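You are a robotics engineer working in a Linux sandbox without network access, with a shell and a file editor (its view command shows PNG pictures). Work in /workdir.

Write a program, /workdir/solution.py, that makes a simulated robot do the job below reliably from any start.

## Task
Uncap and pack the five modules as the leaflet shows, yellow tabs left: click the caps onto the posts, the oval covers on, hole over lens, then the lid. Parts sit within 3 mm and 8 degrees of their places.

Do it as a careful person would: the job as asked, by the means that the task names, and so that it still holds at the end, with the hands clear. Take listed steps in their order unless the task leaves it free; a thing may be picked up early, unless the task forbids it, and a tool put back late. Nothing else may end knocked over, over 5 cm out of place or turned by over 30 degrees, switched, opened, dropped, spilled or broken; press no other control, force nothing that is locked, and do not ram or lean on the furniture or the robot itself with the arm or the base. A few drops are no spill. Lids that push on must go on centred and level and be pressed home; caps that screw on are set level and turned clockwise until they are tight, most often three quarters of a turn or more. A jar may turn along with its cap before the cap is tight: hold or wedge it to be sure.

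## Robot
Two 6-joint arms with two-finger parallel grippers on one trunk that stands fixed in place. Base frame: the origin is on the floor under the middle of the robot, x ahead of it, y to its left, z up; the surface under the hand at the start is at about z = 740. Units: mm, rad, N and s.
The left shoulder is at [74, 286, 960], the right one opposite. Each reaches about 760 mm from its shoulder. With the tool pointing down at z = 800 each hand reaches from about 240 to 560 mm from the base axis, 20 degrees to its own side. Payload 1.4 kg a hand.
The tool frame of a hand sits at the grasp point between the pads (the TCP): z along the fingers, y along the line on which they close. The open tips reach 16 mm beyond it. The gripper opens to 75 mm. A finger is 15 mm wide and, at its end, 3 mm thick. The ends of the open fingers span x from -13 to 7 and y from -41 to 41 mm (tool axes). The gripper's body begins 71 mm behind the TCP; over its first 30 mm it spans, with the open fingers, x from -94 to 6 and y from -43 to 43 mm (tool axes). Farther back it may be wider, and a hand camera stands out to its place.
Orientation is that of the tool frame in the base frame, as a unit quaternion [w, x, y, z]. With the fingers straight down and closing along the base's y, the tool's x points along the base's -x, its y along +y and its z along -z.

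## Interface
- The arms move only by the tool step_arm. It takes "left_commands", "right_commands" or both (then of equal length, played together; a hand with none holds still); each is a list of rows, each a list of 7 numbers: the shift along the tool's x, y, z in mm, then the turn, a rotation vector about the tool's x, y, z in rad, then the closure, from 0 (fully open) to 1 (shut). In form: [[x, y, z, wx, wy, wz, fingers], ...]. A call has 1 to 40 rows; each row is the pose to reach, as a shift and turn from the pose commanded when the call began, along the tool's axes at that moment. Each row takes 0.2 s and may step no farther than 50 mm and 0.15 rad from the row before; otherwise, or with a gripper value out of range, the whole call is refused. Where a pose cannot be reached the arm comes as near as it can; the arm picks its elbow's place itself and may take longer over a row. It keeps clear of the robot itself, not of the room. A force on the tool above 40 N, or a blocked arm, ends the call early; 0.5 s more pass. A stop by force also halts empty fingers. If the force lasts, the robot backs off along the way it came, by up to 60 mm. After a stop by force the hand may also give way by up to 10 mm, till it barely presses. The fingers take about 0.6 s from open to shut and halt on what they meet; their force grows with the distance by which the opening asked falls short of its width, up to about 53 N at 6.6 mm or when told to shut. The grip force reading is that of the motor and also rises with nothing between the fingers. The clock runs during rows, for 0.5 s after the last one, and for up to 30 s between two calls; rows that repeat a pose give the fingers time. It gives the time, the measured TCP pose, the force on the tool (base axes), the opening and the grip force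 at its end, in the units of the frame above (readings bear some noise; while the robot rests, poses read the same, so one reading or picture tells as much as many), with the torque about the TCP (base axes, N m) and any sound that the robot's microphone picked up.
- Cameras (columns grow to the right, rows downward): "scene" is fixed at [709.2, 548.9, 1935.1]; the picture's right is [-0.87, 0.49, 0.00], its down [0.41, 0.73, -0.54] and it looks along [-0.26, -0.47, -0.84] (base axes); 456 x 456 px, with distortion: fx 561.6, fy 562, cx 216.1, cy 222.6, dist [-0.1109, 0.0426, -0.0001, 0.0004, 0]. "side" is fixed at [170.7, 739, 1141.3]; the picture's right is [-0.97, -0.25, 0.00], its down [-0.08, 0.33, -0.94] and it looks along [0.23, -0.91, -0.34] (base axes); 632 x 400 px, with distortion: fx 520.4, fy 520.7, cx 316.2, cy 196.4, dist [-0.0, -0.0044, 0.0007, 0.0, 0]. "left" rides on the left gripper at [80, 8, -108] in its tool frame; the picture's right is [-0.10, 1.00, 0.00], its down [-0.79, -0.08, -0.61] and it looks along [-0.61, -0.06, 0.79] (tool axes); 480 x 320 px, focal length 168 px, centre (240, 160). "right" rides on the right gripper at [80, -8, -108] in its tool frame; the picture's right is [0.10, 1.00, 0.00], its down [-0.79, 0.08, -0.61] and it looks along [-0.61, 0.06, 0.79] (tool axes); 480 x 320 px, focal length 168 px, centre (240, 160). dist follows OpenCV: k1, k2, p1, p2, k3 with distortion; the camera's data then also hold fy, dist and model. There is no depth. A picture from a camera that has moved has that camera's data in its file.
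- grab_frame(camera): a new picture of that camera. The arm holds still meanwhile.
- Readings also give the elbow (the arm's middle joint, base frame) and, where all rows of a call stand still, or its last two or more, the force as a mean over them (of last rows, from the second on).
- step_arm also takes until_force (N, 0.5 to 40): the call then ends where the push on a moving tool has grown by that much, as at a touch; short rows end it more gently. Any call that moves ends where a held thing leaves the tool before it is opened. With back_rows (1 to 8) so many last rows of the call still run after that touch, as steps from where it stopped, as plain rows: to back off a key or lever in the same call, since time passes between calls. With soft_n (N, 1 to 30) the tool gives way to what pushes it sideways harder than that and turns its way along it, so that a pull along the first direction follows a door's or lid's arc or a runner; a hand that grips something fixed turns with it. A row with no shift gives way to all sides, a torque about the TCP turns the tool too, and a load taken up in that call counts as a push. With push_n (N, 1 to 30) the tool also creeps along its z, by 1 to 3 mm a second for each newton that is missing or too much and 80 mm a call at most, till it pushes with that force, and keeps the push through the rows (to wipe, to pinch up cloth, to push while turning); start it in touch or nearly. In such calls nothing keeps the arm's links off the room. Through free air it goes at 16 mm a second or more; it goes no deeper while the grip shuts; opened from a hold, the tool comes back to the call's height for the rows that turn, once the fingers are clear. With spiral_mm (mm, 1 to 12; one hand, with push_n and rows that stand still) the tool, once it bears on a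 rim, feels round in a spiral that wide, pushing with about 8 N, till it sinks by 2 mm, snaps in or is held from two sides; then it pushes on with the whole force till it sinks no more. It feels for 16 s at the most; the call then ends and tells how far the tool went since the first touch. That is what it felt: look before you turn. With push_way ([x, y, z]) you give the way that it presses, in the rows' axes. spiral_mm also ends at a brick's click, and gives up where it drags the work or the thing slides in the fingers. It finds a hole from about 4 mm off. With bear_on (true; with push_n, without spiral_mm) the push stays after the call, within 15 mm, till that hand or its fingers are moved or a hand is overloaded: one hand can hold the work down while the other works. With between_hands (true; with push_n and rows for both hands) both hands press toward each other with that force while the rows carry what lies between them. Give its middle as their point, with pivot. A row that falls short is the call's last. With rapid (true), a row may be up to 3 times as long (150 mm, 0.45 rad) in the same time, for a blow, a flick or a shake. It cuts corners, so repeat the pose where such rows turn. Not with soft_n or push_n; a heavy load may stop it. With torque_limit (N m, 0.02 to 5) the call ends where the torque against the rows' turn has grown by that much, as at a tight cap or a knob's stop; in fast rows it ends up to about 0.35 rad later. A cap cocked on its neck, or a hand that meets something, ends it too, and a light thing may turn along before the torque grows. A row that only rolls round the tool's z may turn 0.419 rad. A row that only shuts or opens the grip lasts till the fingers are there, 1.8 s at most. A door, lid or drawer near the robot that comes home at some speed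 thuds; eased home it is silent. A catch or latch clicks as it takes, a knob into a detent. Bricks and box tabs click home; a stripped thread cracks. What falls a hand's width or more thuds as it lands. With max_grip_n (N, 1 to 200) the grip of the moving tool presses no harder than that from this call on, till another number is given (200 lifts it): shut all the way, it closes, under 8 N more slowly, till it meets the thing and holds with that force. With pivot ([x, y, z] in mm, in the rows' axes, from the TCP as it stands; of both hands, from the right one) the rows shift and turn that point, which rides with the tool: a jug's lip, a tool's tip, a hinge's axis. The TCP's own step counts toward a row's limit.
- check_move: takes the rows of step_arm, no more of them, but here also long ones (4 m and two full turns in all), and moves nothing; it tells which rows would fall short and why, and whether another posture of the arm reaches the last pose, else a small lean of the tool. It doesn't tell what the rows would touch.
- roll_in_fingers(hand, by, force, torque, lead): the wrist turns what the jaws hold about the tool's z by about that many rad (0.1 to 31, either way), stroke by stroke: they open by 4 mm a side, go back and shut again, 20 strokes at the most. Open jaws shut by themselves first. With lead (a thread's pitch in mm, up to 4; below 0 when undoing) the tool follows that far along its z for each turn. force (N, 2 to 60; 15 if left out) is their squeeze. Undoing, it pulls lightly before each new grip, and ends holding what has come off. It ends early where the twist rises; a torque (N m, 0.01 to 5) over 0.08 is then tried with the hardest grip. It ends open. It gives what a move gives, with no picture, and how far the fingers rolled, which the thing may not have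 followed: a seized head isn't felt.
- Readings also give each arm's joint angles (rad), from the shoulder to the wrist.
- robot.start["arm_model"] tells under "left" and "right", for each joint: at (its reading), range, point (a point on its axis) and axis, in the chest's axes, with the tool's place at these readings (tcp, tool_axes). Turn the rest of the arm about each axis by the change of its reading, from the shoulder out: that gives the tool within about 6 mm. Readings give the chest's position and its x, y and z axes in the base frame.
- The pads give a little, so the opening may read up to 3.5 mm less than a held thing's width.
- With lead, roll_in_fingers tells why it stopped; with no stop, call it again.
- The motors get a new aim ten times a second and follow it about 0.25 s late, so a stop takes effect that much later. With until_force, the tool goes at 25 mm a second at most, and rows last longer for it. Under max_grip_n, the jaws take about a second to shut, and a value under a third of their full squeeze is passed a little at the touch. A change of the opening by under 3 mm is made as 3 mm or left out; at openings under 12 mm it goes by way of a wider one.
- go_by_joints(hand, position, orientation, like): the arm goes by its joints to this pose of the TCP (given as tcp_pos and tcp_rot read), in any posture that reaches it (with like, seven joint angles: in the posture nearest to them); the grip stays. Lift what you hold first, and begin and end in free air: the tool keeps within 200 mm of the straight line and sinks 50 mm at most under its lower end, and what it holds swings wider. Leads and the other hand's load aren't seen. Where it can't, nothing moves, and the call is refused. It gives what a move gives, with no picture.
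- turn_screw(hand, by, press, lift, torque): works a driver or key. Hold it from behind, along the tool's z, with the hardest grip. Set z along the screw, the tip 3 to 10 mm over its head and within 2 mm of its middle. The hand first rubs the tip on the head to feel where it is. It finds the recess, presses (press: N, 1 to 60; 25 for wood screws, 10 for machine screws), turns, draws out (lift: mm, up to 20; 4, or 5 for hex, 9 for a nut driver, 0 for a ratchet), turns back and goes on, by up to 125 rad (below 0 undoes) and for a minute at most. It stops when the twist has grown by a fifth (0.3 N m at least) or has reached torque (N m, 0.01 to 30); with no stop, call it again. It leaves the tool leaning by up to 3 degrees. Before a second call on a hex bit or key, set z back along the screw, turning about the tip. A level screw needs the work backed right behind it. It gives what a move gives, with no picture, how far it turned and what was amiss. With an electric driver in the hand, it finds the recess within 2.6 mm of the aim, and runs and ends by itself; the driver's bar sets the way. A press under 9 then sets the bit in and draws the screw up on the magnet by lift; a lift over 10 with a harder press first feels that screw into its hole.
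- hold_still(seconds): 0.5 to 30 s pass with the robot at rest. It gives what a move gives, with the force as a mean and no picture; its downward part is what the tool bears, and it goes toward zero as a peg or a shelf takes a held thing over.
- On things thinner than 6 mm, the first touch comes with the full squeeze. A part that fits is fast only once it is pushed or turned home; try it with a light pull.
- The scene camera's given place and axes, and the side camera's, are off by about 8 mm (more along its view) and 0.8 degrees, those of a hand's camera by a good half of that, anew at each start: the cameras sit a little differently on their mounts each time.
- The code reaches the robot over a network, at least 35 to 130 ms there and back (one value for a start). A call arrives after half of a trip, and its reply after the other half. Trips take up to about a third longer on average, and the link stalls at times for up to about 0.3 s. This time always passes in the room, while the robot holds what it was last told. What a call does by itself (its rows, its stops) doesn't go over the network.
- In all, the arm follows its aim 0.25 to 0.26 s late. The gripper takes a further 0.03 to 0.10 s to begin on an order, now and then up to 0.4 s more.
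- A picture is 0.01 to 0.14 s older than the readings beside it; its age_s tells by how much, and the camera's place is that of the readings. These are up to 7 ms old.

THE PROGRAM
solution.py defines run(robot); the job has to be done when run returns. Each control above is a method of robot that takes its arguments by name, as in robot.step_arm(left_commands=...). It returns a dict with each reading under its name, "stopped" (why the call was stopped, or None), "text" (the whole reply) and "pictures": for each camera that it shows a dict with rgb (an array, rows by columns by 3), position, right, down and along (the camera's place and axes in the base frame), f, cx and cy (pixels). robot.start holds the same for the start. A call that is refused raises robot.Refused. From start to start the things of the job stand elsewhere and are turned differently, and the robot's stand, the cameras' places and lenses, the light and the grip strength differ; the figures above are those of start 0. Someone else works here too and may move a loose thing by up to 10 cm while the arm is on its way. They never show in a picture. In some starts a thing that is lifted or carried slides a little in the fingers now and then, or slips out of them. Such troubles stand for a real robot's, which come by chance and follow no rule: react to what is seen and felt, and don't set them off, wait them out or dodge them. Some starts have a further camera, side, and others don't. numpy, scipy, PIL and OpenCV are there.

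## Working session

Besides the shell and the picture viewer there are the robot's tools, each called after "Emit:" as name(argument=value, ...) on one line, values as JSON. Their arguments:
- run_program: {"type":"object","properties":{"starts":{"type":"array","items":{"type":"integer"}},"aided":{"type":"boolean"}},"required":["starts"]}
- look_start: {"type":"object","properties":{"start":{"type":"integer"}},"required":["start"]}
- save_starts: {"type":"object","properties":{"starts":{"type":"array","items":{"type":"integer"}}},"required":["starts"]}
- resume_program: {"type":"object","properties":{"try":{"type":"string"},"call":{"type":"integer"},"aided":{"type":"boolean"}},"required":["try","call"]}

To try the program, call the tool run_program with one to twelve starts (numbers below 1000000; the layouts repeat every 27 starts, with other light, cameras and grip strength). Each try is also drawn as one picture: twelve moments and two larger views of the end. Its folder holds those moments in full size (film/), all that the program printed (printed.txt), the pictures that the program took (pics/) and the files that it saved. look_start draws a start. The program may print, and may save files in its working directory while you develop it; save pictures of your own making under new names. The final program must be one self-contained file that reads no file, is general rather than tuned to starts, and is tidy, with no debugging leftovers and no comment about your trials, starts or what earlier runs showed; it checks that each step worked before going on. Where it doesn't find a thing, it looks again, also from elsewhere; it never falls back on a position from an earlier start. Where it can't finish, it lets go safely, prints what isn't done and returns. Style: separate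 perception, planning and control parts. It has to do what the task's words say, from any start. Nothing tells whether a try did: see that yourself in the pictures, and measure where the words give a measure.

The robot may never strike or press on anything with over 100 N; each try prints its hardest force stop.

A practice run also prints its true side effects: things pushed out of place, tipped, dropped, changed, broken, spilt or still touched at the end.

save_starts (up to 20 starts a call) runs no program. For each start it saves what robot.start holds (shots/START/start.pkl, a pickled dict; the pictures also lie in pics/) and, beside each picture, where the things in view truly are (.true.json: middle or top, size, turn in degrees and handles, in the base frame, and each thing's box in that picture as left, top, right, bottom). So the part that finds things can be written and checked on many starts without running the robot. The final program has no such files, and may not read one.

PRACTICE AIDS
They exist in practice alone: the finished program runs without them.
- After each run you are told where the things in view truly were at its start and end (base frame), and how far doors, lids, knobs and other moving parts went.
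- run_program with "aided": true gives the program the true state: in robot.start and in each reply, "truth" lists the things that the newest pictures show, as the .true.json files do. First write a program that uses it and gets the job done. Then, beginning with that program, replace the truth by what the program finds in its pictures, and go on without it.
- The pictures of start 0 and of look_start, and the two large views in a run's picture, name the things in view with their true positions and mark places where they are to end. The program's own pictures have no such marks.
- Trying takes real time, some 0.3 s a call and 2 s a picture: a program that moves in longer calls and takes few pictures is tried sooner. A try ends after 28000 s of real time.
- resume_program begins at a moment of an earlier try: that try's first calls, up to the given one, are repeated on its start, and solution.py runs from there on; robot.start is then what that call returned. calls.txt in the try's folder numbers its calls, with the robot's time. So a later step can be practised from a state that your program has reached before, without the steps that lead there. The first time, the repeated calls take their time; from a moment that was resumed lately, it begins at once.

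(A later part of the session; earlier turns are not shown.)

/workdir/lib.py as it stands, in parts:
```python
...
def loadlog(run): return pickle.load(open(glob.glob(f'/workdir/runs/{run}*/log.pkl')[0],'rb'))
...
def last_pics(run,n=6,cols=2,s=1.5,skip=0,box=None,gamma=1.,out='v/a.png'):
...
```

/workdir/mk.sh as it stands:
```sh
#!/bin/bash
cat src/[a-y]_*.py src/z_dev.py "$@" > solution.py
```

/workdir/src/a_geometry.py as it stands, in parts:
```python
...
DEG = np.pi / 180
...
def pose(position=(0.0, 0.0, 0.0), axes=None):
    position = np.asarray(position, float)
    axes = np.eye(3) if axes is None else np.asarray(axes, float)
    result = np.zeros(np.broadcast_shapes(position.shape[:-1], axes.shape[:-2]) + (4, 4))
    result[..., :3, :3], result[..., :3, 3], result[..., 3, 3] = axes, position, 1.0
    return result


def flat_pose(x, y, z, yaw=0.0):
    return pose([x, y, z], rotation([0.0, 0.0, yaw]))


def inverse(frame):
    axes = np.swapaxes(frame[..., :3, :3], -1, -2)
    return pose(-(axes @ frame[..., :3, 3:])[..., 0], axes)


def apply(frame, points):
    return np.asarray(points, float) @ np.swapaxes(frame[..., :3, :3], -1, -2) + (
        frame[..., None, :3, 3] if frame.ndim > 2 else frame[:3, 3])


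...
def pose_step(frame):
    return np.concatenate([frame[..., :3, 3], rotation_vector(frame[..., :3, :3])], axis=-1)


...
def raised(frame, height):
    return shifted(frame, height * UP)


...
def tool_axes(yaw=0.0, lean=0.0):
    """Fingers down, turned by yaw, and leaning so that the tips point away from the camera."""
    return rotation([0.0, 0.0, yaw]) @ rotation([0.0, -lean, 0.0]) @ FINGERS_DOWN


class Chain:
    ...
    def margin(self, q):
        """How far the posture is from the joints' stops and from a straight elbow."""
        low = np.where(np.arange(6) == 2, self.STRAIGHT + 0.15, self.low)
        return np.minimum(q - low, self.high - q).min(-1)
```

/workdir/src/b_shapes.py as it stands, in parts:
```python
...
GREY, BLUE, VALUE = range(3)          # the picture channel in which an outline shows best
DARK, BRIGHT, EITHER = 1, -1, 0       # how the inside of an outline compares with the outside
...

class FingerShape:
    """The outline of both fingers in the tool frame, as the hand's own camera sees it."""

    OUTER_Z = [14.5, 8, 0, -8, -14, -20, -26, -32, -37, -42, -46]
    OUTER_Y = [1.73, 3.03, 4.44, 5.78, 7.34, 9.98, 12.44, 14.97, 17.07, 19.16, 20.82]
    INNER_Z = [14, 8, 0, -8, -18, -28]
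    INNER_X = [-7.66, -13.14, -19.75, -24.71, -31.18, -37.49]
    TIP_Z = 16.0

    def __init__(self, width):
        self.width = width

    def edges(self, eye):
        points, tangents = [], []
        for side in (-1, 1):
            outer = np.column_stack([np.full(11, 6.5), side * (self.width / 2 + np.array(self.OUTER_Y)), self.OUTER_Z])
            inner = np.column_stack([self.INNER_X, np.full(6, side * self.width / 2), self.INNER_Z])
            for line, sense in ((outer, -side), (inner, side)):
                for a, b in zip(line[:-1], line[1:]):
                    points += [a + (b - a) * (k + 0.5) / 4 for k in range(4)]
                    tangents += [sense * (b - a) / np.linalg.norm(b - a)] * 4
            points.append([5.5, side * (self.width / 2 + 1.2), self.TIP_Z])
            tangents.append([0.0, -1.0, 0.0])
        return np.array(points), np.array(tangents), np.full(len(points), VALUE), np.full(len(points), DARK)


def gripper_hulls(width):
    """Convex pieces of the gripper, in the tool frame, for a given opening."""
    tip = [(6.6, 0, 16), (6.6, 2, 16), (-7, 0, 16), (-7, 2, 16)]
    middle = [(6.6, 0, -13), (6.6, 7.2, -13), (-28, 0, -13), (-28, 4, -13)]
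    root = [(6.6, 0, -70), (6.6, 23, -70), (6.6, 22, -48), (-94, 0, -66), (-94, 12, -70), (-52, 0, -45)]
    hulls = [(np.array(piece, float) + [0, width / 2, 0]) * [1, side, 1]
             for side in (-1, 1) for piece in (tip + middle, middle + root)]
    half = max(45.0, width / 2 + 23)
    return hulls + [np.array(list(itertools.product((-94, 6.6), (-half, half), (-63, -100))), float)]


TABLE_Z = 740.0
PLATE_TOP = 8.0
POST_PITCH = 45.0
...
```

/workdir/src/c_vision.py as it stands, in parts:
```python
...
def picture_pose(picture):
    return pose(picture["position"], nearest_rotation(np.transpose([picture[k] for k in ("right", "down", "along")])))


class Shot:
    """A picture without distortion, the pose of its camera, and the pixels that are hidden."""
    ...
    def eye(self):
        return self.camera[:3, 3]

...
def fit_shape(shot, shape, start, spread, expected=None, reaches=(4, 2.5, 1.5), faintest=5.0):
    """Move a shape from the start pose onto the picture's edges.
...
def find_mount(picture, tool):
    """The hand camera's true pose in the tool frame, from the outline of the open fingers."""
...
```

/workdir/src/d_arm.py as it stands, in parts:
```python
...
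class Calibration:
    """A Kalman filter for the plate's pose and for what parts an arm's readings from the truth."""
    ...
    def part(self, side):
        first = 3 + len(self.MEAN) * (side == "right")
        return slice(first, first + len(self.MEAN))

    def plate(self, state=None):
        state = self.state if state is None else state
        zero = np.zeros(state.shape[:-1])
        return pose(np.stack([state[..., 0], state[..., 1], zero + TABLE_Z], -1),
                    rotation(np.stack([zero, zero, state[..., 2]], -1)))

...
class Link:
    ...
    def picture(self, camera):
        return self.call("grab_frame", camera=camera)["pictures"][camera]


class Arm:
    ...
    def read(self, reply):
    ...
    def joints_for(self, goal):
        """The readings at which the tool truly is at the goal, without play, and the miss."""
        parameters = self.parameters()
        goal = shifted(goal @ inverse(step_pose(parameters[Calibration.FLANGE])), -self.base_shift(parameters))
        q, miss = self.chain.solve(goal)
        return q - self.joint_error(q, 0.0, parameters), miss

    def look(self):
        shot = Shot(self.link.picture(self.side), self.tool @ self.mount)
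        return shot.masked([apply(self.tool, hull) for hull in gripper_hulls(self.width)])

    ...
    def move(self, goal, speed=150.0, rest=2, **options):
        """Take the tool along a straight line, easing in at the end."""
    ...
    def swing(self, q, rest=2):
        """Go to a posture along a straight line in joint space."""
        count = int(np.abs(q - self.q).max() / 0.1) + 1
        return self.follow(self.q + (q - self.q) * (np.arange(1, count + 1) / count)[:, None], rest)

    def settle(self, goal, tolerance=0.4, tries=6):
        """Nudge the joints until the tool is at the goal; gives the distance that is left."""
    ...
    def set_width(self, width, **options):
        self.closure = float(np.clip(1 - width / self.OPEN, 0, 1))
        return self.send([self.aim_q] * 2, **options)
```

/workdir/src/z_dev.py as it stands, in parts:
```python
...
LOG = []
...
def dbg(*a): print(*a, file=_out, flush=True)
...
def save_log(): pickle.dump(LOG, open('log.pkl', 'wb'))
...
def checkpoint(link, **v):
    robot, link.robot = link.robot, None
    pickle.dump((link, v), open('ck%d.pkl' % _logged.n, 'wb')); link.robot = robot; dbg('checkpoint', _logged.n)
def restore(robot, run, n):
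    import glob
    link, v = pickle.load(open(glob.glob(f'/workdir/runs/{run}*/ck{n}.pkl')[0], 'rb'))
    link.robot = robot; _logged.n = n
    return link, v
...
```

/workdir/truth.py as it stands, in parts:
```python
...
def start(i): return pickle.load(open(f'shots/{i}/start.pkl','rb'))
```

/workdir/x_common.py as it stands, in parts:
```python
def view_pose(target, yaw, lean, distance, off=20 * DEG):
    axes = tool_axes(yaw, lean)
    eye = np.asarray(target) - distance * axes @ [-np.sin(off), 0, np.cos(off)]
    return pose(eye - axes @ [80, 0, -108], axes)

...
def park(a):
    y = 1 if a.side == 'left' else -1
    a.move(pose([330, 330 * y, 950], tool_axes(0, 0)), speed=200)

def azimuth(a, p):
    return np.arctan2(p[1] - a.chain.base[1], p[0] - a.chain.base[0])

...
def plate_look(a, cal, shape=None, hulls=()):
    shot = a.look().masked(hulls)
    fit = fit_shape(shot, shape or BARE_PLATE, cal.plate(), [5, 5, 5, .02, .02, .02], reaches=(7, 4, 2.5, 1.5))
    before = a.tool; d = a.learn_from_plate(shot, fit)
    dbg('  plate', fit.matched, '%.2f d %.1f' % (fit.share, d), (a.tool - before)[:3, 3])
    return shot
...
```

```bash
cd /workdir && cat x_common.py lib.py && echo ---- && cat s5.py && echo ---- && cat e6.py e7.py e8.py
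```

```text
def view_pose(target, yaw, lean, distance, off=20 * DEG):
    axes = tool_axes(yaw, lean)
    eye = np.asarray(target) - distance * axes @ [-np.sin(off), 0, np.cos(off)]
    return pose(eye - axes @ [80, 0, -108], axes)

def setup(robot):
    link = Link(robot); cal = Calibration()
    arms = {s: Arm(link, s, cal) for s in ('left', 'right')}
    for s, a in arms.items():
        a.mount, sh = find_mount(robot.start['pictures'][s], a.read_pose)
    P = guess_plate([Shot(p) for k, p in robot.start['pictures'].items() if k in ('scene', 'side')])
    cal.set_plate(P)
    return link, cal, arms

def park(a):
    y = 1 if a.side == 'left' else -1
    a.move(pose([330, 330 * y, 950], tool_axes(0, 0)), speed=200)

def azimuth(a, p):
    return np.arctan2(p[1] - a.chain.base[1], p[0] - a.chain.base[0])

def calibrate(a, cal):
    first = True
    for dyaw, lean, dist, off in ((0, 15, 290, 18), (35, 25, 240, 15), (-35, 25, 240, 15), (0, 35, 210, 12), (0, 5, 230, 30), (50, 5, 220, 22), (-50, 10, 220, 22), (0, 20, 200, 16)):
        centre = apply(cal.plate(), [-35, 0, 8])
        for extra in range(0, 40, 5):
            az = azimuth(a, centre)
            goal = view_pose(centre, az + dyaw * DEG, 0, dist, off * DEG)
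            tilt = rotation(np.array([np.sin(az), -np.cos(az), 0]) * (lean + extra) * DEG)
            goal = pose(centre) @ pose(axes=tilt) @ pose(-centre) @ goal
            q, miss = a.joints_for(goal)
            if miss < 1 and q[2] > 0.5 and (q > a.chain.low + .05).all() and (q < a.chain.high - .05).all(): break
        else:
            dbg('skip'); continue
        a.move(goal, speed=200, rest=3)
        shot = a.look()
        fit = search_plate(shot, BARE_PLATE, cal.plate())
        before = pose_step(inverse(cal.plate()) @ fit.pose)
        d = a.learn_from_plate(shot, fit)
        dbg(a.side, 'extra', extra, 'z', round(goal[2, 3]), 'share %.2f %d' % (fit.share, fit.matched), 'dist %.1f' % d, before[:3], before[3:] / DEG, 'plate', cal.state[:2], round(cal.state[2] / DEG, 2), 'off', a.parameters()[:6] * 1e3)

def grasp_top(yaw, lean, height, depth=5):
    return pose([0, 0, height], tool_axes(yaw, lean)) @ pose([0, 0, -16 + depth])
FLIP = pose(axes=rotation([np.pi, 0, 0]))
def grasp_under(yaw, lean, height, depth=4):
    return pose([0, 0, height]) @ FLIP @ grasp_top(yaw, lean, 0, depth)
FLAT = [5, 5, 1.5, .004, .004, .001]
def locate(a, shape, guess, reach=8, spread=FLAT):
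    shot = a.look()
    st = best_pose(shot, shape, guess @ pose(grid(span(reach, 1), span(reach, 1), [0])))
    return fit_shape(shot, shape, st, spread, guess), shot
def meeting(H, T, gh, sides=(1, -1), lt=(-30, -20)):
    """module pose and T's grasp with the best margins; gh = H's tool in the module frame"""
    s = 1 if H.side == 'left' else -1
    g = grid(np.arange(-40, 41, 10) * DEG, np.arange(55, 100, 5) * DEG, np.arange(0, 360, 10) * DEG)
    Rm = rotation(np.outer(s * g[:, 0], UP)) @ rotation(np.outer(-s * g[:, 1], [1, 0, 0])) @ rotation(np.outer(g[:, 2], UP))
    M = pose([380, 0, 860], Rm)
    qh, sh = H.chain.posture(M @ gh); mh = np.where(sh > 0, -9, H.chain.margin(qh))
    best = (-9,)
    yaw_h = np.arctan2(gh[1, 1], gh[0, 1]) - np.pi / 2
    for sg in sides:
        for l in lt:
            gt = pose(axes=rotation(yaw_h * UP)) @ grasp_under(sg * np.pi / 2, l * DEG, 4.0)
            qt, st = T.chain.posture(M @ gt); m = np.minimum(mh, np.where(st > 0, -9, T.chain.margin(qt))); k = m.argmax()
            if m[k] > best[0]: best = (m[k], M[k], gt, g[k] / DEG, sg, l)
    dbg('meeting', best[0] / DEG, best[3:]); return best[1], best[2]
STIFF = np.array([80, 80, 80, 10, 10, 10.]) * 1e3
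def force_lead(a, force, point):
    tool, pts, axes = a.chain.frames(a.q)
    p = apply(tool, apply(inverse(a.tool), point))
    return np.cross(axes, p - pts) @ np.asarray(force, float) / STIFF
def plate_look(a, cal, shape=None, hulls=()):
    shot = a.look().masked(hulls)
    fit = fit_shape(shot, shape or BARE_PLATE, cal.plate(), [5, 5, 5, .02, .02, .02], reaches=(7, 4, 2.5, 1.5))
    before = a.tool; d = a.learn_from_plate(shot, fit)
    dbg('  plate', fit.matched, '%.2f d %.1f' % (fit.share, d), (a.tool - before)[:3, 3])
    return shot
def wrench(a):
    r = a.link.reading; return np.r_[r[a.side + '_force'], np.array(r[a.side + '_wrist_torque']) * 1e3]
import glob,pickle
for _f in sorted(glob.glob('/workdir/src/[a-y]_*.py')): exec(compile(open(_f).read(),_f,'exec'))
np.set_printoptions(precision=2,suppress=True,linewidth=170)
from truth import *; from mont import mont
def loadlog(run): return pickle.load(open(glob.glob(f'/workdir/runs/{run}*/log.pkl')[0],'rb'))
def logshot(e):
    (side,pic),=e['reply']['pictures'].items()
    if side not in e['arms']: return Shot(pic)
    a=e['arms'][side]; return Shot(pic,a['tool']@a['mount']).masked([apply(a['tool'],h) for h in gripper_hulls(a['width'])])
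def crop(shot,centre,half=40,s=5,shapes=(),gamma=1.0):
    c=np.round(centre).astype(int); hx,hy=(half,half) if np.isscalar(half) else half
    im=cv2.getRectSubPix(shot.rgb,(2*hx+1,2*hy+1),(float(c[0]),float(c[1])))
    im=cv2.resize(255*(im/255)**gamma,None,fx=s,fy=s,interpolation=cv2.INTER_CUBIC).clip(0,255).astype(np.uint8)[...,::-1].copy()
    for k,(shape,T) in enumerate(shapes):
        P,t,_,_=shape.edges(apply(inverse(T),shot.eye)); uv=shot.edge_pixels(T,P,t)[0]
        for u in uv[shot.sees(uv)]: cv2.circle(im,tuple((((u-c+[hx,hy]+.5)*s-.5)*16).clip(-1e5,1e5).astype(int)),16,[(0,255,0),(255,0,255),(255,255,0)][k%3],-1,cv2.LINE_AA,4)
    return im
def shape_ba(make,p,ps,views,iters=4,reach=(3,2,1.5,1.5),faint=5,verbose=True):
    """views: list of [shot,pose,spread,expected]"""
    p=np.array(p,float); p0=p.copy(); ps=np.array(ps,float)
    for it in range(iters):
        sh0=make(p); shs=[make(p+1e-3*np.eye(len(p))[k]) for k in range(len(p))]
        H=np.diag(1/ps**2); g=(p-p0)/ps**2; allr=[]; shares=[]
        for v in views:
            shot,T,sp,ex=v[:4]; f=fit_shape(shot,sh0,T,sp,ex,reaches=(reach[min(it,len(reach)-1)],1.5),faintest=faint); v[1]=T=f.pose; shares.append(f.share)
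            eye=apply(inverse(T),shot.eye); P,t,ch,po=sh0.edges(eye); uv,n,_=shot.edge_pixels(T,P,t); seen=shot.sees(uv)
            off=np.zeros(len(uv)); h=np.zeros(len(uv))
            for k in np.unique(ch[seen]):
                m=seen&(ch==k); off[m],h[m]=find_edges(shot.channels[k],uv[m],n[m],reach[min(it,len(reach)-1)],po[m])
            w=(h>faint)*np.minimum(1,h/(3*faint))/(1+(off/.8)**2)**2/.4**2
            Js=[]
            for s in shs:
                Q=s.edges(eye)[0]; d=((shot.project(apply(T,Q))-uv)*n).sum(1)/1e-3 if len(Q)==len(P) else np.zeros(len(P)); Js.append(np.where(abs(d)<20,d,0))
            Js=np.array(Js).T
            Jp=np.array([((shot.project(apply(T@step_pose(1e-4*e),P))-uv)*n).sum(1)/1e-4 for e in np.eye(6)]).T
            A=Jp.T@(Jp*w[:,None])+np.diag(1/np.square(sp)); B=Js.T@(Jp*w[:,None]); gp=Jp.T@(w*-off)+pose_step(inverse(ex)@T)/np.square(sp)
            H=H+Js.T@(Js*w[:,None])-B@np.linalg.solve(A,B.T); g=g+Js.T@(w*-off)-B@np.linalg.solve(A,gp); allr.append(off[h>faint])
        p=p-np.linalg.solve(H,g)
        if verbose and it in(0,iters-1): print(it,p,'mad %.2f share %.2f'%(1.48*np.median(abs(np.concatenate(allr))),np.mean(shares)))
    if verbose: print('  sd',np.sqrt(np.diag(np.linalg.inv(H))))
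    return p
def show_views(views,shape,n=24,half=30,s=4,cols=6,gamma=.6,out='v/a.png',step=1):
    mont([crop(v[0],v[0].project(apply(v[1],shape.corners.mean(0))),half,s,[(shape,v[1])],gamma) for v in views[::step][:n]],cols,out)
def last_pics(run,n=6,cols=2,s=1.5,skip=0,box=None,gamma=1.,out='v/a.png'):
    P=[e for e in loadlog(run) if e['name']=='grab_frame']; P=P[len(P)-n-skip:len(P)-skip]; ims=[]
    for e in P:
        (k,p),=e['reply']['pictures'].items(); im=p['rgb'][...,::-1]
        if box and k in('left','right'): im=im[box[1]:box[3],box[0]:box[2]]; f=s
        else: f=s*((box[2]-box[0]) if box else 480)/im.shape[1]
        ims.append(cv2.resize((255*(im/255.)**gamma).astype(np.uint8),None,fx=f,fy=f,interpolation=cv2.INTER_CUBIC))
    mont(ims,cols,out,['%d %s'%(e['n'],e['args']['camera']) for e in P])
----
from lib import *
from scipy.optimize import least_squares
def rp(s,h): w,x,y,z=s[h+'_tcp_rot']; return pose(s[h+'_tcp_pos'],Rotation.from_quat([x,y,z,w]).as_matrix())
G=[]
for i in range(27):
    s=start(i)
    for h in('left','right'):
        m,_=find_mount(s['pictures'][h],rp(s,h)); g=dict(nom=inverse(rp(s,h))@picture_pose(s['pictures'][h]),shots=[(Shot(s['pictures'][h],np.eye(4)),75.)]); g['x']=pose_step(inverse(g['nom'])@m)
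        if i in(1,2,5,12): g['shots']+=[(Shot(e['reply']['pictures'][h],np.eye(4)),e['arms'][h]['width']) for e in loadlog('014_start%d/'%i) if e['name']=='grab_frame' and h in e['reply']['pictures']]
        G.append(g)
print([w for _,w in G[2]['shots']])
class FS(FingerShape):
    def edges(s,eye):
        P,t,c,p=FingerShape.edges(s,eye); n=len(P)//2; k=np.arange(len(P))%n; inner=(k>=40)&(k<60)
        P[inner,1]+=np.sign(P[inner,1])*(s.d[0]+s.d[1]*(16-P[inner,2])/30); return P,t,c,p
def make(p,w):
    f=FS(w); f.OUTER_Y=p[:11]; f.INNER_X=p[11:17]; f.TIP_Z=p[17]; f.d=p[18:20]; return f
F=FingerShape; p=np.array(F.OUTER_Y+F.INNER_X+[15.5,0,0]); p0=p.copy(); ps=np.array([3]*17+[1,2,2.]); sp=np.array([3,3,5,.005,.005,.005])
for it in range(8):
    H=np.diag(1/ps**2); gr=(p-p0)/ps**2; keep=[]; R={}
    for g in G:
        T=lambda x:inverse(g['nom']@step_pose(x)); Js=[];Jp=[];r=[];W=[]
        for sh,w in g['shots']:
            P,t,c,po=make(p,w).edges(0); uv,n,_=sh.edge_pixels(T(g['x']),P,t); o,h=find_edges(sh.channels[2],uv,n,2 if it<3 else 1.5,po)
            f=lambda pp,x:((sh.project(apply(T(x),make(pp,w).edges(0)[0]))-uv)*n).sum(1)
            Js.append(np.array([f(p+1e-3*e,g['x'])/1e-3 for e in np.eye(len(p))]).T); Jp.append(np.array([f(p,g['x']+1e-4*e)/1e-4 for e in np.eye(6)]).T); r.append(-o); W.append((h>8)/(1+(o/.5)**2)**2/.2**2); R.setdefault(round(w,-1),[]).append(o[h>8])
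        Js,Jp,r,W=map(np.concatenate,(Js,Jp,r,W)); A=Jp.T@(Jp*W[:,None])+np.diag(1/sp**2); B=Js.T@(Jp*W[:,None]); gp=Jp.T@(W*r)+g['x']/sp**2
        H=H+Js.T@(Js*W[:,None])-B@np.linalg.solve(A,B.T); gr=gr+Js.T@(W*r)-B@np.linalg.solve(A,gp); keep.append((A,B,gp))
    dp=-np.linalg.solve(H,gr); p=p+dp
    for g,(A,B,gp) in zip(G,keep): g['x']=g['x']-np.linalg.solve(A,gp+B.T@dp)
print(p,np.sqrt(np.diag(np.linalg.inv(H))),sep='\n'); print({k:round(1.48*np.median(abs(np.concatenate(v))),2) for k,v in R.items()})
X=np.array([g['x'] for g in G]); print(X.mean(0)[:3],X.std(0)[:3],X.std(0)[3:]/DEG)
g=G[2]; mont([crop(sh,[240,170],(110,60),3,[(make(p,w),inverse(g['nom']@step_pose(g['x'])))],.6) for sh,w in g['shots'][1:]],2,'v/a.png')
----
def run(robot):
    link, cal, arms = setup(robot); L, R = arms['left'], arms['right']
    try:
        park(L); calibrate(R, cal); park(R); calibrate(L, cal)
        t = sorted([t for t in robot.start['truth'] if t['name'] == 'sample module'], key=lambda t: t['centre'][1])[0]
        P = flat_pose(*t['centre'][:2], 748.0, t['yaw'] * DEG)
        yaw = min(np.arange(4) * np.pi / 2, key=lambda y: abs(wrap(y + yaw_of(P) - azimuth(L, P[:3, 3]))))
        gh = grasp_top(yaw, 15 * DEG, 16.5, 3.5); dbg('yaw', yaw / DEG)
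        L.set_width(42)
        for h in (50, 14):
            L.move(raised(P @ gh, h), rest=3); fit, _ = locate(L, CAPPED_MODULE, P); dbg(fit.pose[:3, 3] - P[:3, 3], fit.share); P = fit.pose
        L.move(P @ gh, speed=30); L.settle(P @ gh)
        fit, _ = locate(L, CAPPED_MODULE, P); dbg(fit.pose[:3, 3] - P[:3, 3], fit.share); P = fit.pose
        L.set_width(0, max_grip_n=25); dbg('width', L.width)
        L.move(raised(L.tool, 80), speed=60)
        fit, _ = locate(L, CAPPED_MODULE, L.tool @ inverse(gh), 4); g = inverse(fit.pose) @ L.tool; dbg('in hand', pose_step(inverse(gh) @ g), fit.share); gh = g
        M, gt = meeting(L, R, gh)
        L.swing(L.joints_for(raised(M @ gh, 30))[0]); L.move(M @ gh, rest=3); L.look()
        M = L.tool @ inverse(gh)
        R.set_width(45)
        R.swing(R.joints_for(raised(M @ pose([0, 0, -70]) @ gt, 30))[0])
        for d in (60, 30, 14):
            R.move(M @ pose([0, 0, -d]) @ gt, rest=3, speed=50); R.look(); L.look()
            dbg(pose_step(inverse(M @ pose([0, 0, -d]) @ gt) @ R.tool))
        checkpoint(link, M=M, gh=gh, gt=gt)
        R.move(M @ gt, speed=20); R.settle(M @ gt); R.look(); L.look()
        r = R.set_width(0, max_grip_n=40); dbg('width', R.width, pose_step(inverse(M @ gt) @ R.tool), pose_step(inverse(M @ gh) @ L.tool)); R.look(); L.look()
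        checkpoint(link, M=M, gh=gh, gt=gt)
        for d in (5, 10, 15, 20, 30, 40):
            r = L.send([L.joints_for(M @ pose([0, 0, d]) @ gh)[0]] * 2)
            dbg(d, (inverse(M) @ L.tool @ inverse(gh))[:3, 3], (inverse(M) @ R.tool @ inverse(gt))[:3, 3], L.force @ M[:3, :3], R.force @ M[:3, :3], L.width, R.width)
        R.look(); L.look()
        checkpoint(link, M=M, gh=gh, gt=gt)
    finally:
        save_log()
def run(robot):
    link, v = restore(robot, '012', 79); L, R = link.arms; cal = L.calibration; M, gh, gt = v['M'], v['gh'], v['gt']
    try:
        R.move(M @ pose([0, 0, -80]) @ gt); R.move(raised(M @ pose([0, -0, -150]) @ gt, 60))
        gc = pose([0, 0, -11]) @ gh
        yaw = azimuth(L, apply(cal.plate(), [0, 90, 0])) - (np.arctan2(gc[1, 1], gc[0, 1]) - np.pi / 2)
        seat = lambda: cal.plate() @ flat_pose(0, 90, 17.75, yaw)
        L.swing(L.joints_for(raised(seat() @ gc, 90))[0])
        for h in (40, 12):
            L.move(raised(seat() @ gc, h), rest=3)
            shot = plate_look(L, cal, hulls=[apply(L.tool @ inverse(gc), CAP.corners)])
            fit = fit_shape(shot, CAP, L.tool @ inverse(gc), [1, 1, 1, .01, .01, .001]); g = inverse(fit.pose) @ L.tool
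            dbg('in hand', pose_step(gc @ inverse(g)), fit.share); gc = g
        L.move(raised(seat() @ gc, 8), speed=20); dbg(L.settle(raised(seat() @ gc, 8)))
        shot = plate_look(L, cal, hulls=[apply(L.tool @ inverse(gc), CAP.corners)])
        off = lambda: pose_step(inverse(seat()) @ L.tool @ inverse(gc)) / [1, 1, 1, DEG, DEG, DEG]
        dbg('off', off()); checkpoint(link, gc=gc, yaw=yaw, **v)
        L.move(raised(seat() @ gc, 0), speed=15); dbg('off', off(), wrench(L))
        base = L.aim_q.copy()
        for f in (2, 4, 7, 10, 14, 18, 22, 10, 0):
            r = L.send(L.spaced([base + force_lead(L, [0, 0, -f], seat()[:3, 3])] * 3))
            dbg(f, 'off', off(), 'lag', ((L.aim_q - L.q) * 1e3).round(), 'tau', L.chain.jacobian(L.q)[1].T @ wrench(L) / 1e3, L.force)
            if f in (4, 22, 0): L.look()
            if r['stopped']: break
        checkpoint(link, gc=gc, yaw=yaw, **v)
        L.set_width(36); L.look(); L.move(raised(L.tool, 30)); L.look()
        checkpoint(link, gc=gc, yaw=yaw, **v)
    finally:
        save_log()
def run(robot):
    link, cal, arms = setup(robot)
    try:
        for a in arms.values():
            for w in (75, 55, 35, 18):
                a.set_width(w); a.send([a.aim_q] * 2); a.look()
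    finally:
        save_log()
```

```bash
cd /workdir && ls runs && cat s1.py && cat k5.py && cat truth.py mont.py
```

```text
003_start7
004_start0
005_start0
005_start5
006_start0
006_start15
006_start3
006_start8
007_start17
007_start24
008_start0
009_start0
009_start24
010_start24
011_start24
012_start24
013_start24
014_start1
014_start12
014_start2
014_start5
from lib import *
V=[]
for run,i in(('009_start0',0),('009_start24',24)):
  L=loadlog(run); P=[e for e in L if e['name']=='grab_frame']
  mods=[np.array([*t['centre'][:2],748.]) for t in truth(i) if t['name']=='sample module']
  for e in P[8:-8]:
    sh=logshot(e)
    for m in mods:
        uv=sh.project(m+[0,0,11])
        if sh.sees(uv+[[0,0],[15,0],[-15,0],[0,15]]).all() and 35<uv[1] and np.linalg.norm(sh.eye-m)<200:
            st=best_pose(sh,CAPPED_MODULE,pose(m+grid(span(7,1),span(7,1),[0]))); V.append([sh,st,[5,5,1,.004,.004,.001],pose(m)])
V.sort(key=lambda v:np.linalg.norm(v[0].eye-v[1][:3,3])); print(len(V))
def make(p): return Shape(Outline(circle(12.,2.0),[(p[0],22+p[1]),(p[2],p[3]),(p[4],p[5]),(p[6],11.),(p[6],5)],VALUE,DARK,walls=True),Outline(circle(p[7],2.),[(0,22+p[1])],GREY,BRIGHT))
def make(p):
    o=Outline(circle(p[6],2.0),[(p[0],22+p[1]),(p[2],p[3]),(p[4],p[5]),(0,16.),(0,3.)],VALUE,DARK,walls=True)
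    return Shape(o,Outline(circle(p[7],2.),[(0,22+p[1])],GREY,BRIGHT))
p=shape_ba(make,[2.5,0,.2,17.5,.5,.5,12,7],[2,.5,1,2,1,1,1,2],V,6)
show_views(V,make(p),18,step=2)
print(np.mean([v[1][2,3]-748 for v in V]),np.std([v[1][2,3]-748 for v in V]))
from lib import *
d,V=pickle.load(open('plate2.pkl','rb'))
DISC=Shape(Outline(circle(6.82,1.5),[(0,0)],GREY,BRIGHT))
for run,i,off in(('007_start17',17,[-8.5,-6.6,0]),('007_start24',24,[-8.7,-7.4,0])):
    mods=[np.array([*t['centre'][:2],748.]) for t in truth(i) if t['name']=='sample module']
    W=[v for v in V if v['run']==run and v['inl']>150 and v['h']=='left']; R=[]
    for m in mods:
        A=np.zeros((3,3)); b=np.zeros(3); n=0; rays=[]
        for v in W:
            sh=Shot(dict(rgb=v['rgb'],f=168,cx=240,cy=160),pose(v['p']+[*v['c'],740],v['R'])); sh.hidden=v['mask'].astype(np.uint8)
            if not sh.sees(sh.project(m+off+[0,0,10])) or np.linalg.norm(sh.eye-m)>380: continue
            f=fit_shape(sh,CAPPED_MODULE,pose(m+off),[3,3,3,.001,.001,.001])
            if f.share<.8: continue
            r=apply(f.pose,[0,0,21.4])-sh.eye; r/=np.linalg.norm(r); Q=np.eye(3)-np.outer(r,r); A+=Q; b+=Q@sh.eye; n+=1; rays.append(f.pose[2,3])
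        if n>5: x=np.linalg.solve(A,b); print(run,m,n,x-m-off,np.sqrt(np.diag(np.linalg.inv(A)))*.3,'z by size',np.median(rays)); R.append((m,x))
    a=np.array([r[0][:2] for r in R])@[1,1j]; b=np.array([r[1][:2] for r in R])@[1,1j]; z=((a-a.mean())*np.conj(b-b.mean())).sum()/(abs(b-b.mean())**2).sum(); print('scale',abs(z))
L=loadlog('013'); e=[e for e in L if e['name']=='grab_frame'][-1]; sh=logshot(e)
f=fit_shape(sh,BARE_PLATE,e['plate'],[5,5,5,.02,.02,.02]); T=f.pose@pose([0,90,17.75]); g=fit_shape(sh,CAP,T,[.01,.01,5,.001,.001,.001]); print((inverse(f.pose)@g.pose)[:3,3],g.share)
print([t for t in e['reply']['truth'] if 'cap' in t['name']])
mont([crop(sh,sh.project(T[:3,3])+[-20,10],(60,40),10,[(BARE_PLATE,f.pose),(CAP,g.pose)],.7)],1,'v/a.png')
import json,glob,pickle
def truth(i):
    seen={}
    for f in glob.glob(f'shots/{i}/pics/*.true.json'):
        for t in json.load(open(f))['things']:
            seen[(t['name'],tuple(t['centre']))]=t
    return sorted(seen.values(),key=lambda t:t['name'])
def start(i): return pickle.load(open(f'shots/{i}/start.pkl','rb'))
import sys,cv2,numpy as np
def mont(ims,cols,out=None,labels=None):
    h=max(i.shape[0] for i in ims); w=max(i.shape[1] for i in ims)
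    rows=(len(ims)+cols-1)//cols
    M=np.zeros((rows*h,cols*w,3),np.uint8)
    for k,i in enumerate(ims):
        if i.ndim==2: i=cv2.cvtColor(i,cv2.COLOR_GRAY2BGR)
        r,c=divmod(k,cols); M[r*h:r*h+i.shape[0],c*w:c*w+i.shape[1]]=i
        if labels: cv2.putText(M,str(labels[k]),(c*w+4,r*h+16),0,0.55,(0,255,255),2)
    if out: cv2.imwrite(out,M)
    return M
```

View /workdir/start0/pics/000_scene.png

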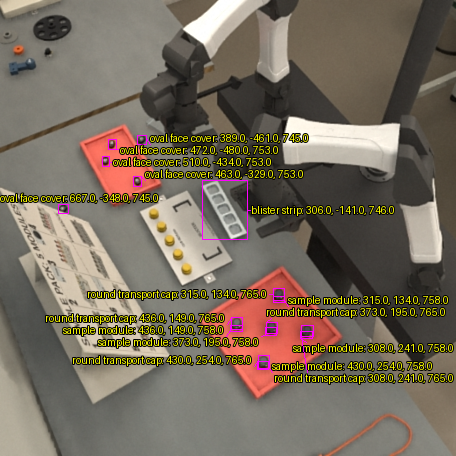

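```bash
cd /workdir && sed -i "s#def loadlog(run): .*#def loadlog(run): return pickle.load(open(sorted(glob.glob(f'/workdir/runs/{run}/log.pkl')+glob.glob(f'/workdir/runs/{run}*/log.pkl'),key=len)[0],'rb'))#" lib.py && sed -i "s#'014_start%d/'#'014_start%d'#" s5.py && time python3 s5.py
```

```text
[75.0, 74.9, 55.0, 35.1, 17.9]
[  1.99   3.64   5.01   6.43   7.54   9.93  12.47  14.97  17.06  19.15  20.83   2.62  -8.58 -17.17 -24.08 -32.3  -40.48  14.08  -0.48   1.34]
[0.04 0.03 0.02 0.02 0.03 0.04 0.04 0.04 0.04 0.04 0.05 0.29 0.17 0.12 0.11 0.12 0.15 0.1  0.02 0.02]
{80.0: np.float64(0.08), 70.0: np.float64(0.09), 60.0: np.float64(0.09), 40.0: np.float64(0.1), 20.0: np.float64(0.1), 50.0: np.float64(0.08)}
[-0.82  1.32 -2.86] [2.61 2.43 5.38] [0.27 0.21 0.32]
real	0m39.597s
user	0m31.751s
sys	0m1.300s
```

```bash
cd /workdir && python3 - <<'E'
import re
s=open('src/b_shapes.py').read()
a=s.index('class FingerShape:'); b=s.index('def gripper_hulls')
s=s[:a]+'''class FingerShape:
    """The outline of both fingers in the tool frame, as the hand's own camera sees it."""

    OUTER = np.column_stack([np.full(11, 6.0),
                             [1.99, 3.64, 5.01, 6.43, 7.54, 9.93, 12.47, 14.97, 17.06, 19.15, 20.83],
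                             [16.6, 10.1, 2.1, -5.9, -11.9, -17.9, -23.9, -29.9, -34.9, -39.9, -43.9]])
    INNER = np.array([(2.12, -0.39, 16.1), (-9.08, -0.12, 10.1), (-17.67, 0.23, 2.1), (-24.58, 0.59, -5.9),
                      (-32.8, 1.04, -15.9), (-40.98, 1.49, -25.9)])
    TIP = np.array([5.0, 1.2, 16.2])

    def __init__(self, width):
        self.width = width

    def edges(self, eye):
        points, tangents = [], []
        for side in (-1, 1):
            for line, sense in ((self.OUTER, -side), (self.INNER, side)):
                line = (line + [0, self.width / 2, 0]) * [1, side, 1]
                for a, b in zip(line[:-1], line[1:]):
                    points += [a + (b - a) * (k + 0.5) / 4 for k in range(4)]
                    tangents += [sense * (b - a) / np.linalg.norm(b - a)] * 4
            points.append((self.TIP + [0, self.width / 2, 0]) * [1, side, 1])
            tangents.append([0.0, -1.0, 0.0])
        return np.array(points), np.array(tangents), np.full(len(points), VALUE), np.full(len(points), DARK)


'''+s[b:]
open('src/b_shapes.py','w').write(s)
E
cat > s6.py <<'E'
from lib import *
def rp(s,h): w,x,y,z=s[h+'_tcp_rot']; return pose(s[h+'_tcp_pos'],Rotation.from_quat([x,y,z,w]).as_matrix())
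X={'left':[],'right':[]}
for i in range(27):
    s=start(i)
    for h in X:
        m,sh=find_mount(s['pictures'][h],rp(s,h)); nom=inverse(rp(s,h))@picture_pose(s['pictures'][h]); X[h].append([*pose_step(inverse(nom)@m),sh])
        if i in (1,2,5,12):
            r=[]
            for e in loadlog('014_start%d'%i):
                if e['name']=='grab_frame' and h in e['reply']['pictures']:
                    f=fit_shape(Shot(e['reply']['pictures'][h],np.eye(4)),FingerShape(e['arms'][h]['width']),inverse(m),[3,3,3,.001,.001,.001]); r.append((m@f.pose)[:3,3])
            print(i,h,np.array(r).ravel())
for h in X: x=np.array(X[h]); print(h,x.mean(0),x.std(0),x[:,6].min())
E
python3 s6.py; time python3 s1.py
```

```text
1 left [ 0.11  0.01 -0.23 -0.05  0.01  0.06  0.06  0.05 -0.34  0.66  0.15 -1.25]
1 right [ 0.11 -0.02 -0.18 -0.04  0.02  0.07  0.11  0.   -0.45  0.74 -0.05 -1.38]
2 left [ 0.09  0.01 -0.16 -0.03 -0.08  0.02 -0.08 -0.15  0.17  0.03 -0.13 -0.28]
2 right [ 0.09 -0.03 -0.16  0.03 -0.04 -0.21 -0.12 -0.06  0.17  0.36 -0.14 -0.84]
5 left [-0.   -0.    0.   -0.01  0.03 -0.05  0.18  0.03 -0.46  0.2   0.08 -0.49]
5 right [ 0.   -0.01 -0.01 -0.12 -0.04  0.24 -0.2  -0.05  0.42  0.1  -0.08 -0.27]
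12 left [ 0.01 -0.    0.01  0.08  0.06 -0.13  0.11  0.09 -0.38  0.71  0.19 -1.38]
12 right [-0.    0.    0.01  0.12 -0.03 -0.19  0.16 -0.03 -0.41 -0.04  0.01  0.15]
left [-0.57  0.24 -2.12  0.   -0.   -0.    0.99] [2.94 2.43 5.04 0.   0.   0.   0.01] 0.9672131147540983
right [-1.16  0.64  0.22  0.    0.    0.    0.99] [2.43 2.42 5.45 0.   0.   0.01 0.01] 0.9672131147540983
54
0 [ 2.46 -0.06  0.26 18.05  0.11  0.82 12.22  6.84] mad 0.33 share 0.93
5 [ 2.54 -0.74  0.23 17.24  0.06 -0.09 12.29  6.79] mad 0.14 share 0.97
  sd [0.03 0.19 0.06 0.26 0.03 0.23 0.02 0.02]
-0.2242590618180105 1.0240859918934135
real	0m8.436s
user	0m6.759s
sys	0m0.181s
```

```bash
cd /workdir && cat > e9.py <<'E'
def run(robot):
    link, v = restore(robot, '013', 111); L, R = link.arms; cal = L.calibration; M, gh, gt = v['M'], v['gh'], v['gt']
    try:
        L.set_width(42)
        L.move(raised(L.tool, 60))
        L.swing(L.joints_for(raised(M @ pose([0, 0, 70]) @ gh, 20))[0])
        R.move(M @ pose([0, 0, -60]) @ gt); R.move(M @ gt, speed=60); R.look()
        M = R.tool @ inverse(gt)
        for d in (60, 35, 16):
            L.move(M @ pose([0, 0, d]) @ gh, rest=3, speed=50); L.look()
        R.look()
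        checkpoint(link, M=M, gh=gh, gt=gt)
        L.move(M @ gh, speed=20); L.settle(M @ gh); L.look(); R.look()
        L.set_width(0, max_grip_n=20); dbg('width', L.width, pose_step(inverse(M @ gh) @ L.tool)); L.look(); R.look()
        R.set_width(45); R.move(M @ pose([0, 0, -50]) @ gt, speed=50); L.look(); R.look()
        R.move(raised(M @ pose([0, 0, -150]) @ gt, 60)); R.swing(R.joints_for(pose([330, -330, 950], tool_axes(0, 0)))[0])
        checkpoint(link, M=M, gh=gh, gt=gt)
        spot = apply(cal.plate(), [-36, 22, PLATE_TOP])
        yaw = azimuth(L, spot) - (np.arctan2(gh[1, 1], gh[0, 1]) - np.pi / 2)
        P = flat_pose(*spot, yaw)
        L.swing(L.joints_for(raised(P @ gh, 90))[0])
        L.move(raised(P @ gh, 15), rest=3); plate_look(L, cal)
        L.move(raised(P @ gh, 3), speed=20); L.look()
        L.move(raised(P @ gh, -1), speed=10); L.look(); dbg('off', pose_step(inverse(P @ gh) @ L.tool), L.force)
        L.set_width(40); L.look(); L.move(raised(L.tool, 25)); L.look()
        checkpoint(link, P=P, gh=gh)
        for dyaw, lean, dist in ((0, 15, 150), (50, 20, 150), (-50, 20, 150), (0, 35, 150), (90, 15, 150), (-90, 15, 150), (0, 5, 150)):
            goal = view_pose(apply(P, [0, 0, 15]), azimuth(L, spot) + dyaw * DEG, lean * DEG, dist, 30 * DEG)
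            q, miss = L.joints_for(goal)
            if miss > 0 or L.chain.margin(q) < 0.03 or goal[2, 3] < 795: dbg('skip', goal[2, 3]); continue
            L.move(goal, rest=3); plate_look(L, cal)
        dbg([(t['name'], t['centre'], t['yaw'], t['foot_top_z']) for t in link.reading.get('truth', []) + LOG[-1]['reply'].get('truth', []) if 'module' in t['name']])
    finally:
        save_log()
E
./mk.sh x_common.py e9.py
```

```text
(no output)
```

Emit:
resume_program(try="013_start24", call=111, aided=true)

```text
start 24: the program ran to its end; ended at 219 s after 41 calls; force stops 0; side effects: none; picture: runs/015_start24/film.png
truly, at the start (base frame, mm): blister strip middle [310.0, -299.0, 746.0], turned -86.0 degrees; sample module middle [412.0, 304.0, 758.0], turned -71.0 degrees; sample module middle [379.0, 205.0, 758.0], turned -166.0 degrees; sample module middle [338.0, 271.0, 758.0], turned 4.0 degrees; sample module middle [295.0, 338.0, 758.0], turned -126.0 degrees; sample module middle [261.0, 236.0, 758.0], turned 54.0 degrees; round transport cap middle [412.0, 304.0, 765.0], turned -71.0 degrees; oval face cover middle [406.0, -262.0, 753.0], turned 169.0 degrees; round transport cap middle [379.0, 205.0, 765.0], turned -166.0 degrees; oval face cover middle [461.0, -327.0, 753.0], turned 99.0 degrees; round transport cap middle [338.0, 271.0, 765.0], turned 4.0 degrees; oval face cover middle [616.0, -304.0, 745.0], turned 54.0 degrees; round transport cap middle [295.0, 338.0, 765.0], turned -126.0 degrees; oval face cover middle [477.0, -455.0, 745.0], turned 40.0 degrees; round transport cap middle [261.0, 236.0, 765.0], turned 54.0 degrees; oval face cover middle [475.0, -400.0, 753.0], turned 17.0 degrees
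truly, at the end (base frame, mm): blister strip middle [310.0, -299.0, 746.0], turned -86.0 degrees; sample module middle [412.0, 304.0, 758.0], turned -71.0 degrees; sample module middle [384.0, 2.0, 760.0], turned 139.0 degrees; sample module middle [338.0, 271.0, 758.0], turned 4.0 degrees; sample module middle [295.0, 338.0, 758.0], turned -126.0 degrees; sample module middle [261.0, 236.0, 758.0], turned 54.0 degrees; round transport cap middle [412.0, 304.0, 765.0], turned -71.0 degrees; oval face cover middle [406.0, -262.0, 753.0], turned 169.0 degrees; round transport cap middle [420.0, 70.0, 767.0], turned 147.0 degrees; oval face cover middle [461.0, -327.0, 753.0], turned 99.0 degrees; round transport cap middle [338.0, 271.0, 765.0], turned 4.0 degrees; oval face cover middle [616.0, -304.0, 745.0], turned 54.0 degrees; round transport cap middle [295.0, 338.0, 765.0], turned -126.0 degrees; oval face cover middle [477.0, -455.0, 745.0], turned 40.0 degrees; round transport cap middle [261.0, 236.0, 765.0], turned 54.0 degrees; oval face cover middle [475.0, -400.0, 753.0], turned 17.0 degrees
```

```bash
cd /workdir && cat runs/015_start24/dev.txt; python3 -c "
from lib import *
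P=[e for e in loadlog('015') if e['name']=='grab_frame']; print(len(P))
last_pics('015',12,3,2.2,len(P)-12,(140,70,340,230),.7)"
```

```text
checkpoint 124
width 20.4 [ 0.44 -0.3   0.36 -0.01 -0.    0.  ]
checkpoint 141
  plate 173 0.88 d 3.9 [-0.24  0.43 -0.54]
off [-1.78 -0.58 -0.44 -0.   -0.01  0.  ] [0.1 0.8 3.4]
checkpoint 152
skip 785.4515515469643
skip 785.2929498741563
skip 785.2929498741563
skip 783.8104333859775
skip 785.4515515469643
skip 785.4515515469643
skip 785.2562386692529
[('sample module', [412.0, 304.0, 758.0], -71.0, [748.0, 768.0]), ('sample module', [384.0, 2.0, 760.0], 139.0, [750.0, 770.0]), ('sample module', [338.0, 271.0, 758.0], 4.0, [748.0, 768.0]), ('sample module', [295.0, 338.0, 758.0], -126.0, [748.0, 768.0]), ('sample module', [261.0, 236.0, 758.0], 54.0, [748.0, 768.0]), ('sample module', [412.0, 304.0, 758.0], -71.0, [748.0, 768.0]), ('sample module', [384.0, 2.0, 760.0], 139.0, [750.0, 770.0]), ('sample module', [338.0, 271.0, 758.0], 4.0, [748.0, 768.0]), ('sample module', [295.0, 338.0, 758.0], -126.0, [748.0, 768.0]), ('sample module', [261.0, 236.0, 758.0], 54.0, [748.0, 768.0])]
16
```

View /workdir/v/a.png

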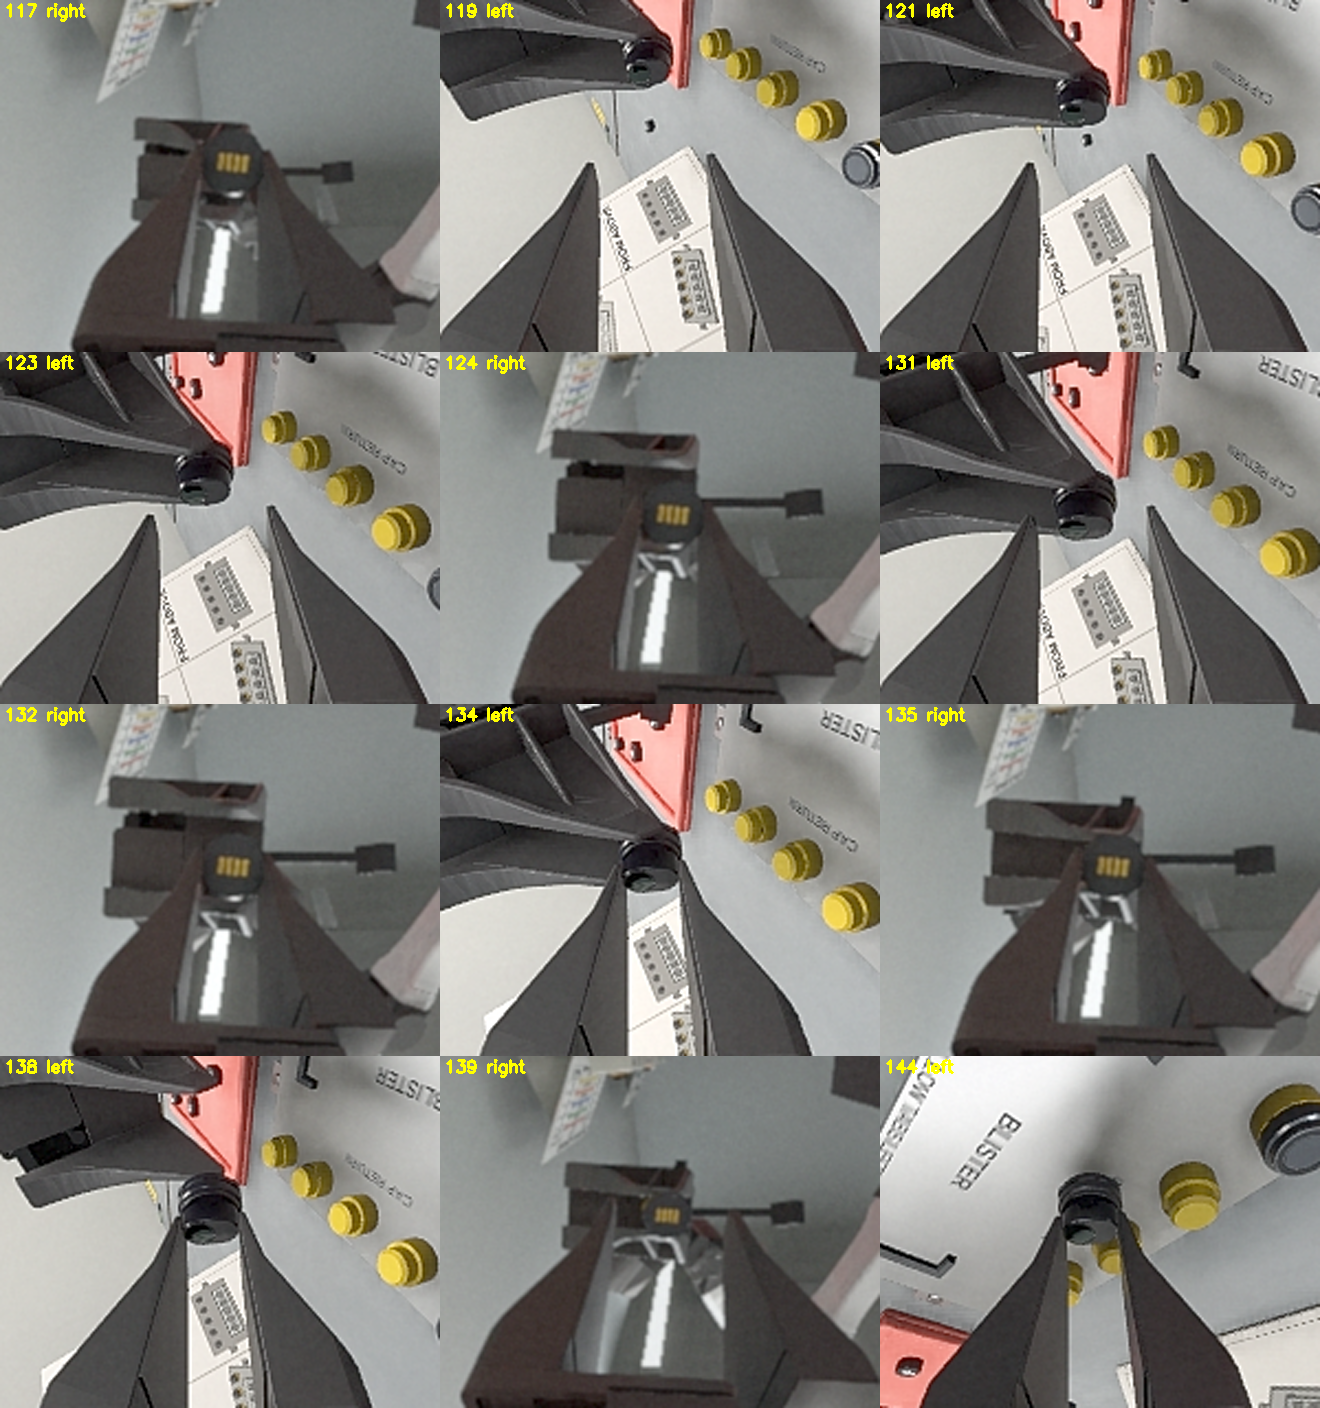

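```bash
cd /workdir && sed -i 's/^PLATE_TOP = 8.0/PLATE_TOP = 10.0/' src/b_shapes.py && cat > e10.py <<'E'
def views(a, cal, target, dist, plate=True, specs=((0, 15), (50, 20), (-50, 20), (0, 35), (90, 15), (-90, 15), (0, 5), (30, 40), (-30, 40)), off=30):
    for dyaw, lean in specs:
        goal = view_pose(target, azimuth(a, target) + dyaw * DEG, lean * DEG, dist, off * DEG)
        q, miss = a.joints_for(goal)
        if miss > 0 or a.chain.margin(q) < 0.03 or goal[2, 3] < 795: dbg('skip', goal[2, 3]); continue
        a.move(goal, rest=3)
        plate_look(a, cal) if plate else a.look()
def run(robot):
    link, v = restore(robot, '015', 152); L, R = link.arms; cal = L.calibration; P = v['P']
    try:
        L.set_width(75); R.set_width(75)
        for a in (L, R):
            cal.state[cal.part(a.side)][Calibration.SHIFT][2] += 2
            a.mount = find_mount(link.picture(a.side), a.read_pose)[0]
        views(L, cal, apply(P, [0, 0, 15]), 166)
        park(L)
        views(R, cal, apply(P, [0, 0, 15]), 166)
        R.move(raised(R.tool, 60))
        link.picture('scene')
        views(R, cal, np.array([310, -299, 750.]), 220, False, off=20)
        views(R, cal, np.array([406, -262, 753.]), 168, False)
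        views(R, cal, np.array([475, -400, 753.]), 168, False)
        checkpoint(link, P=P)
    finally:
        save_log()
E
./mk.sh x_common.py e10.py
```

```text
(no output)
```

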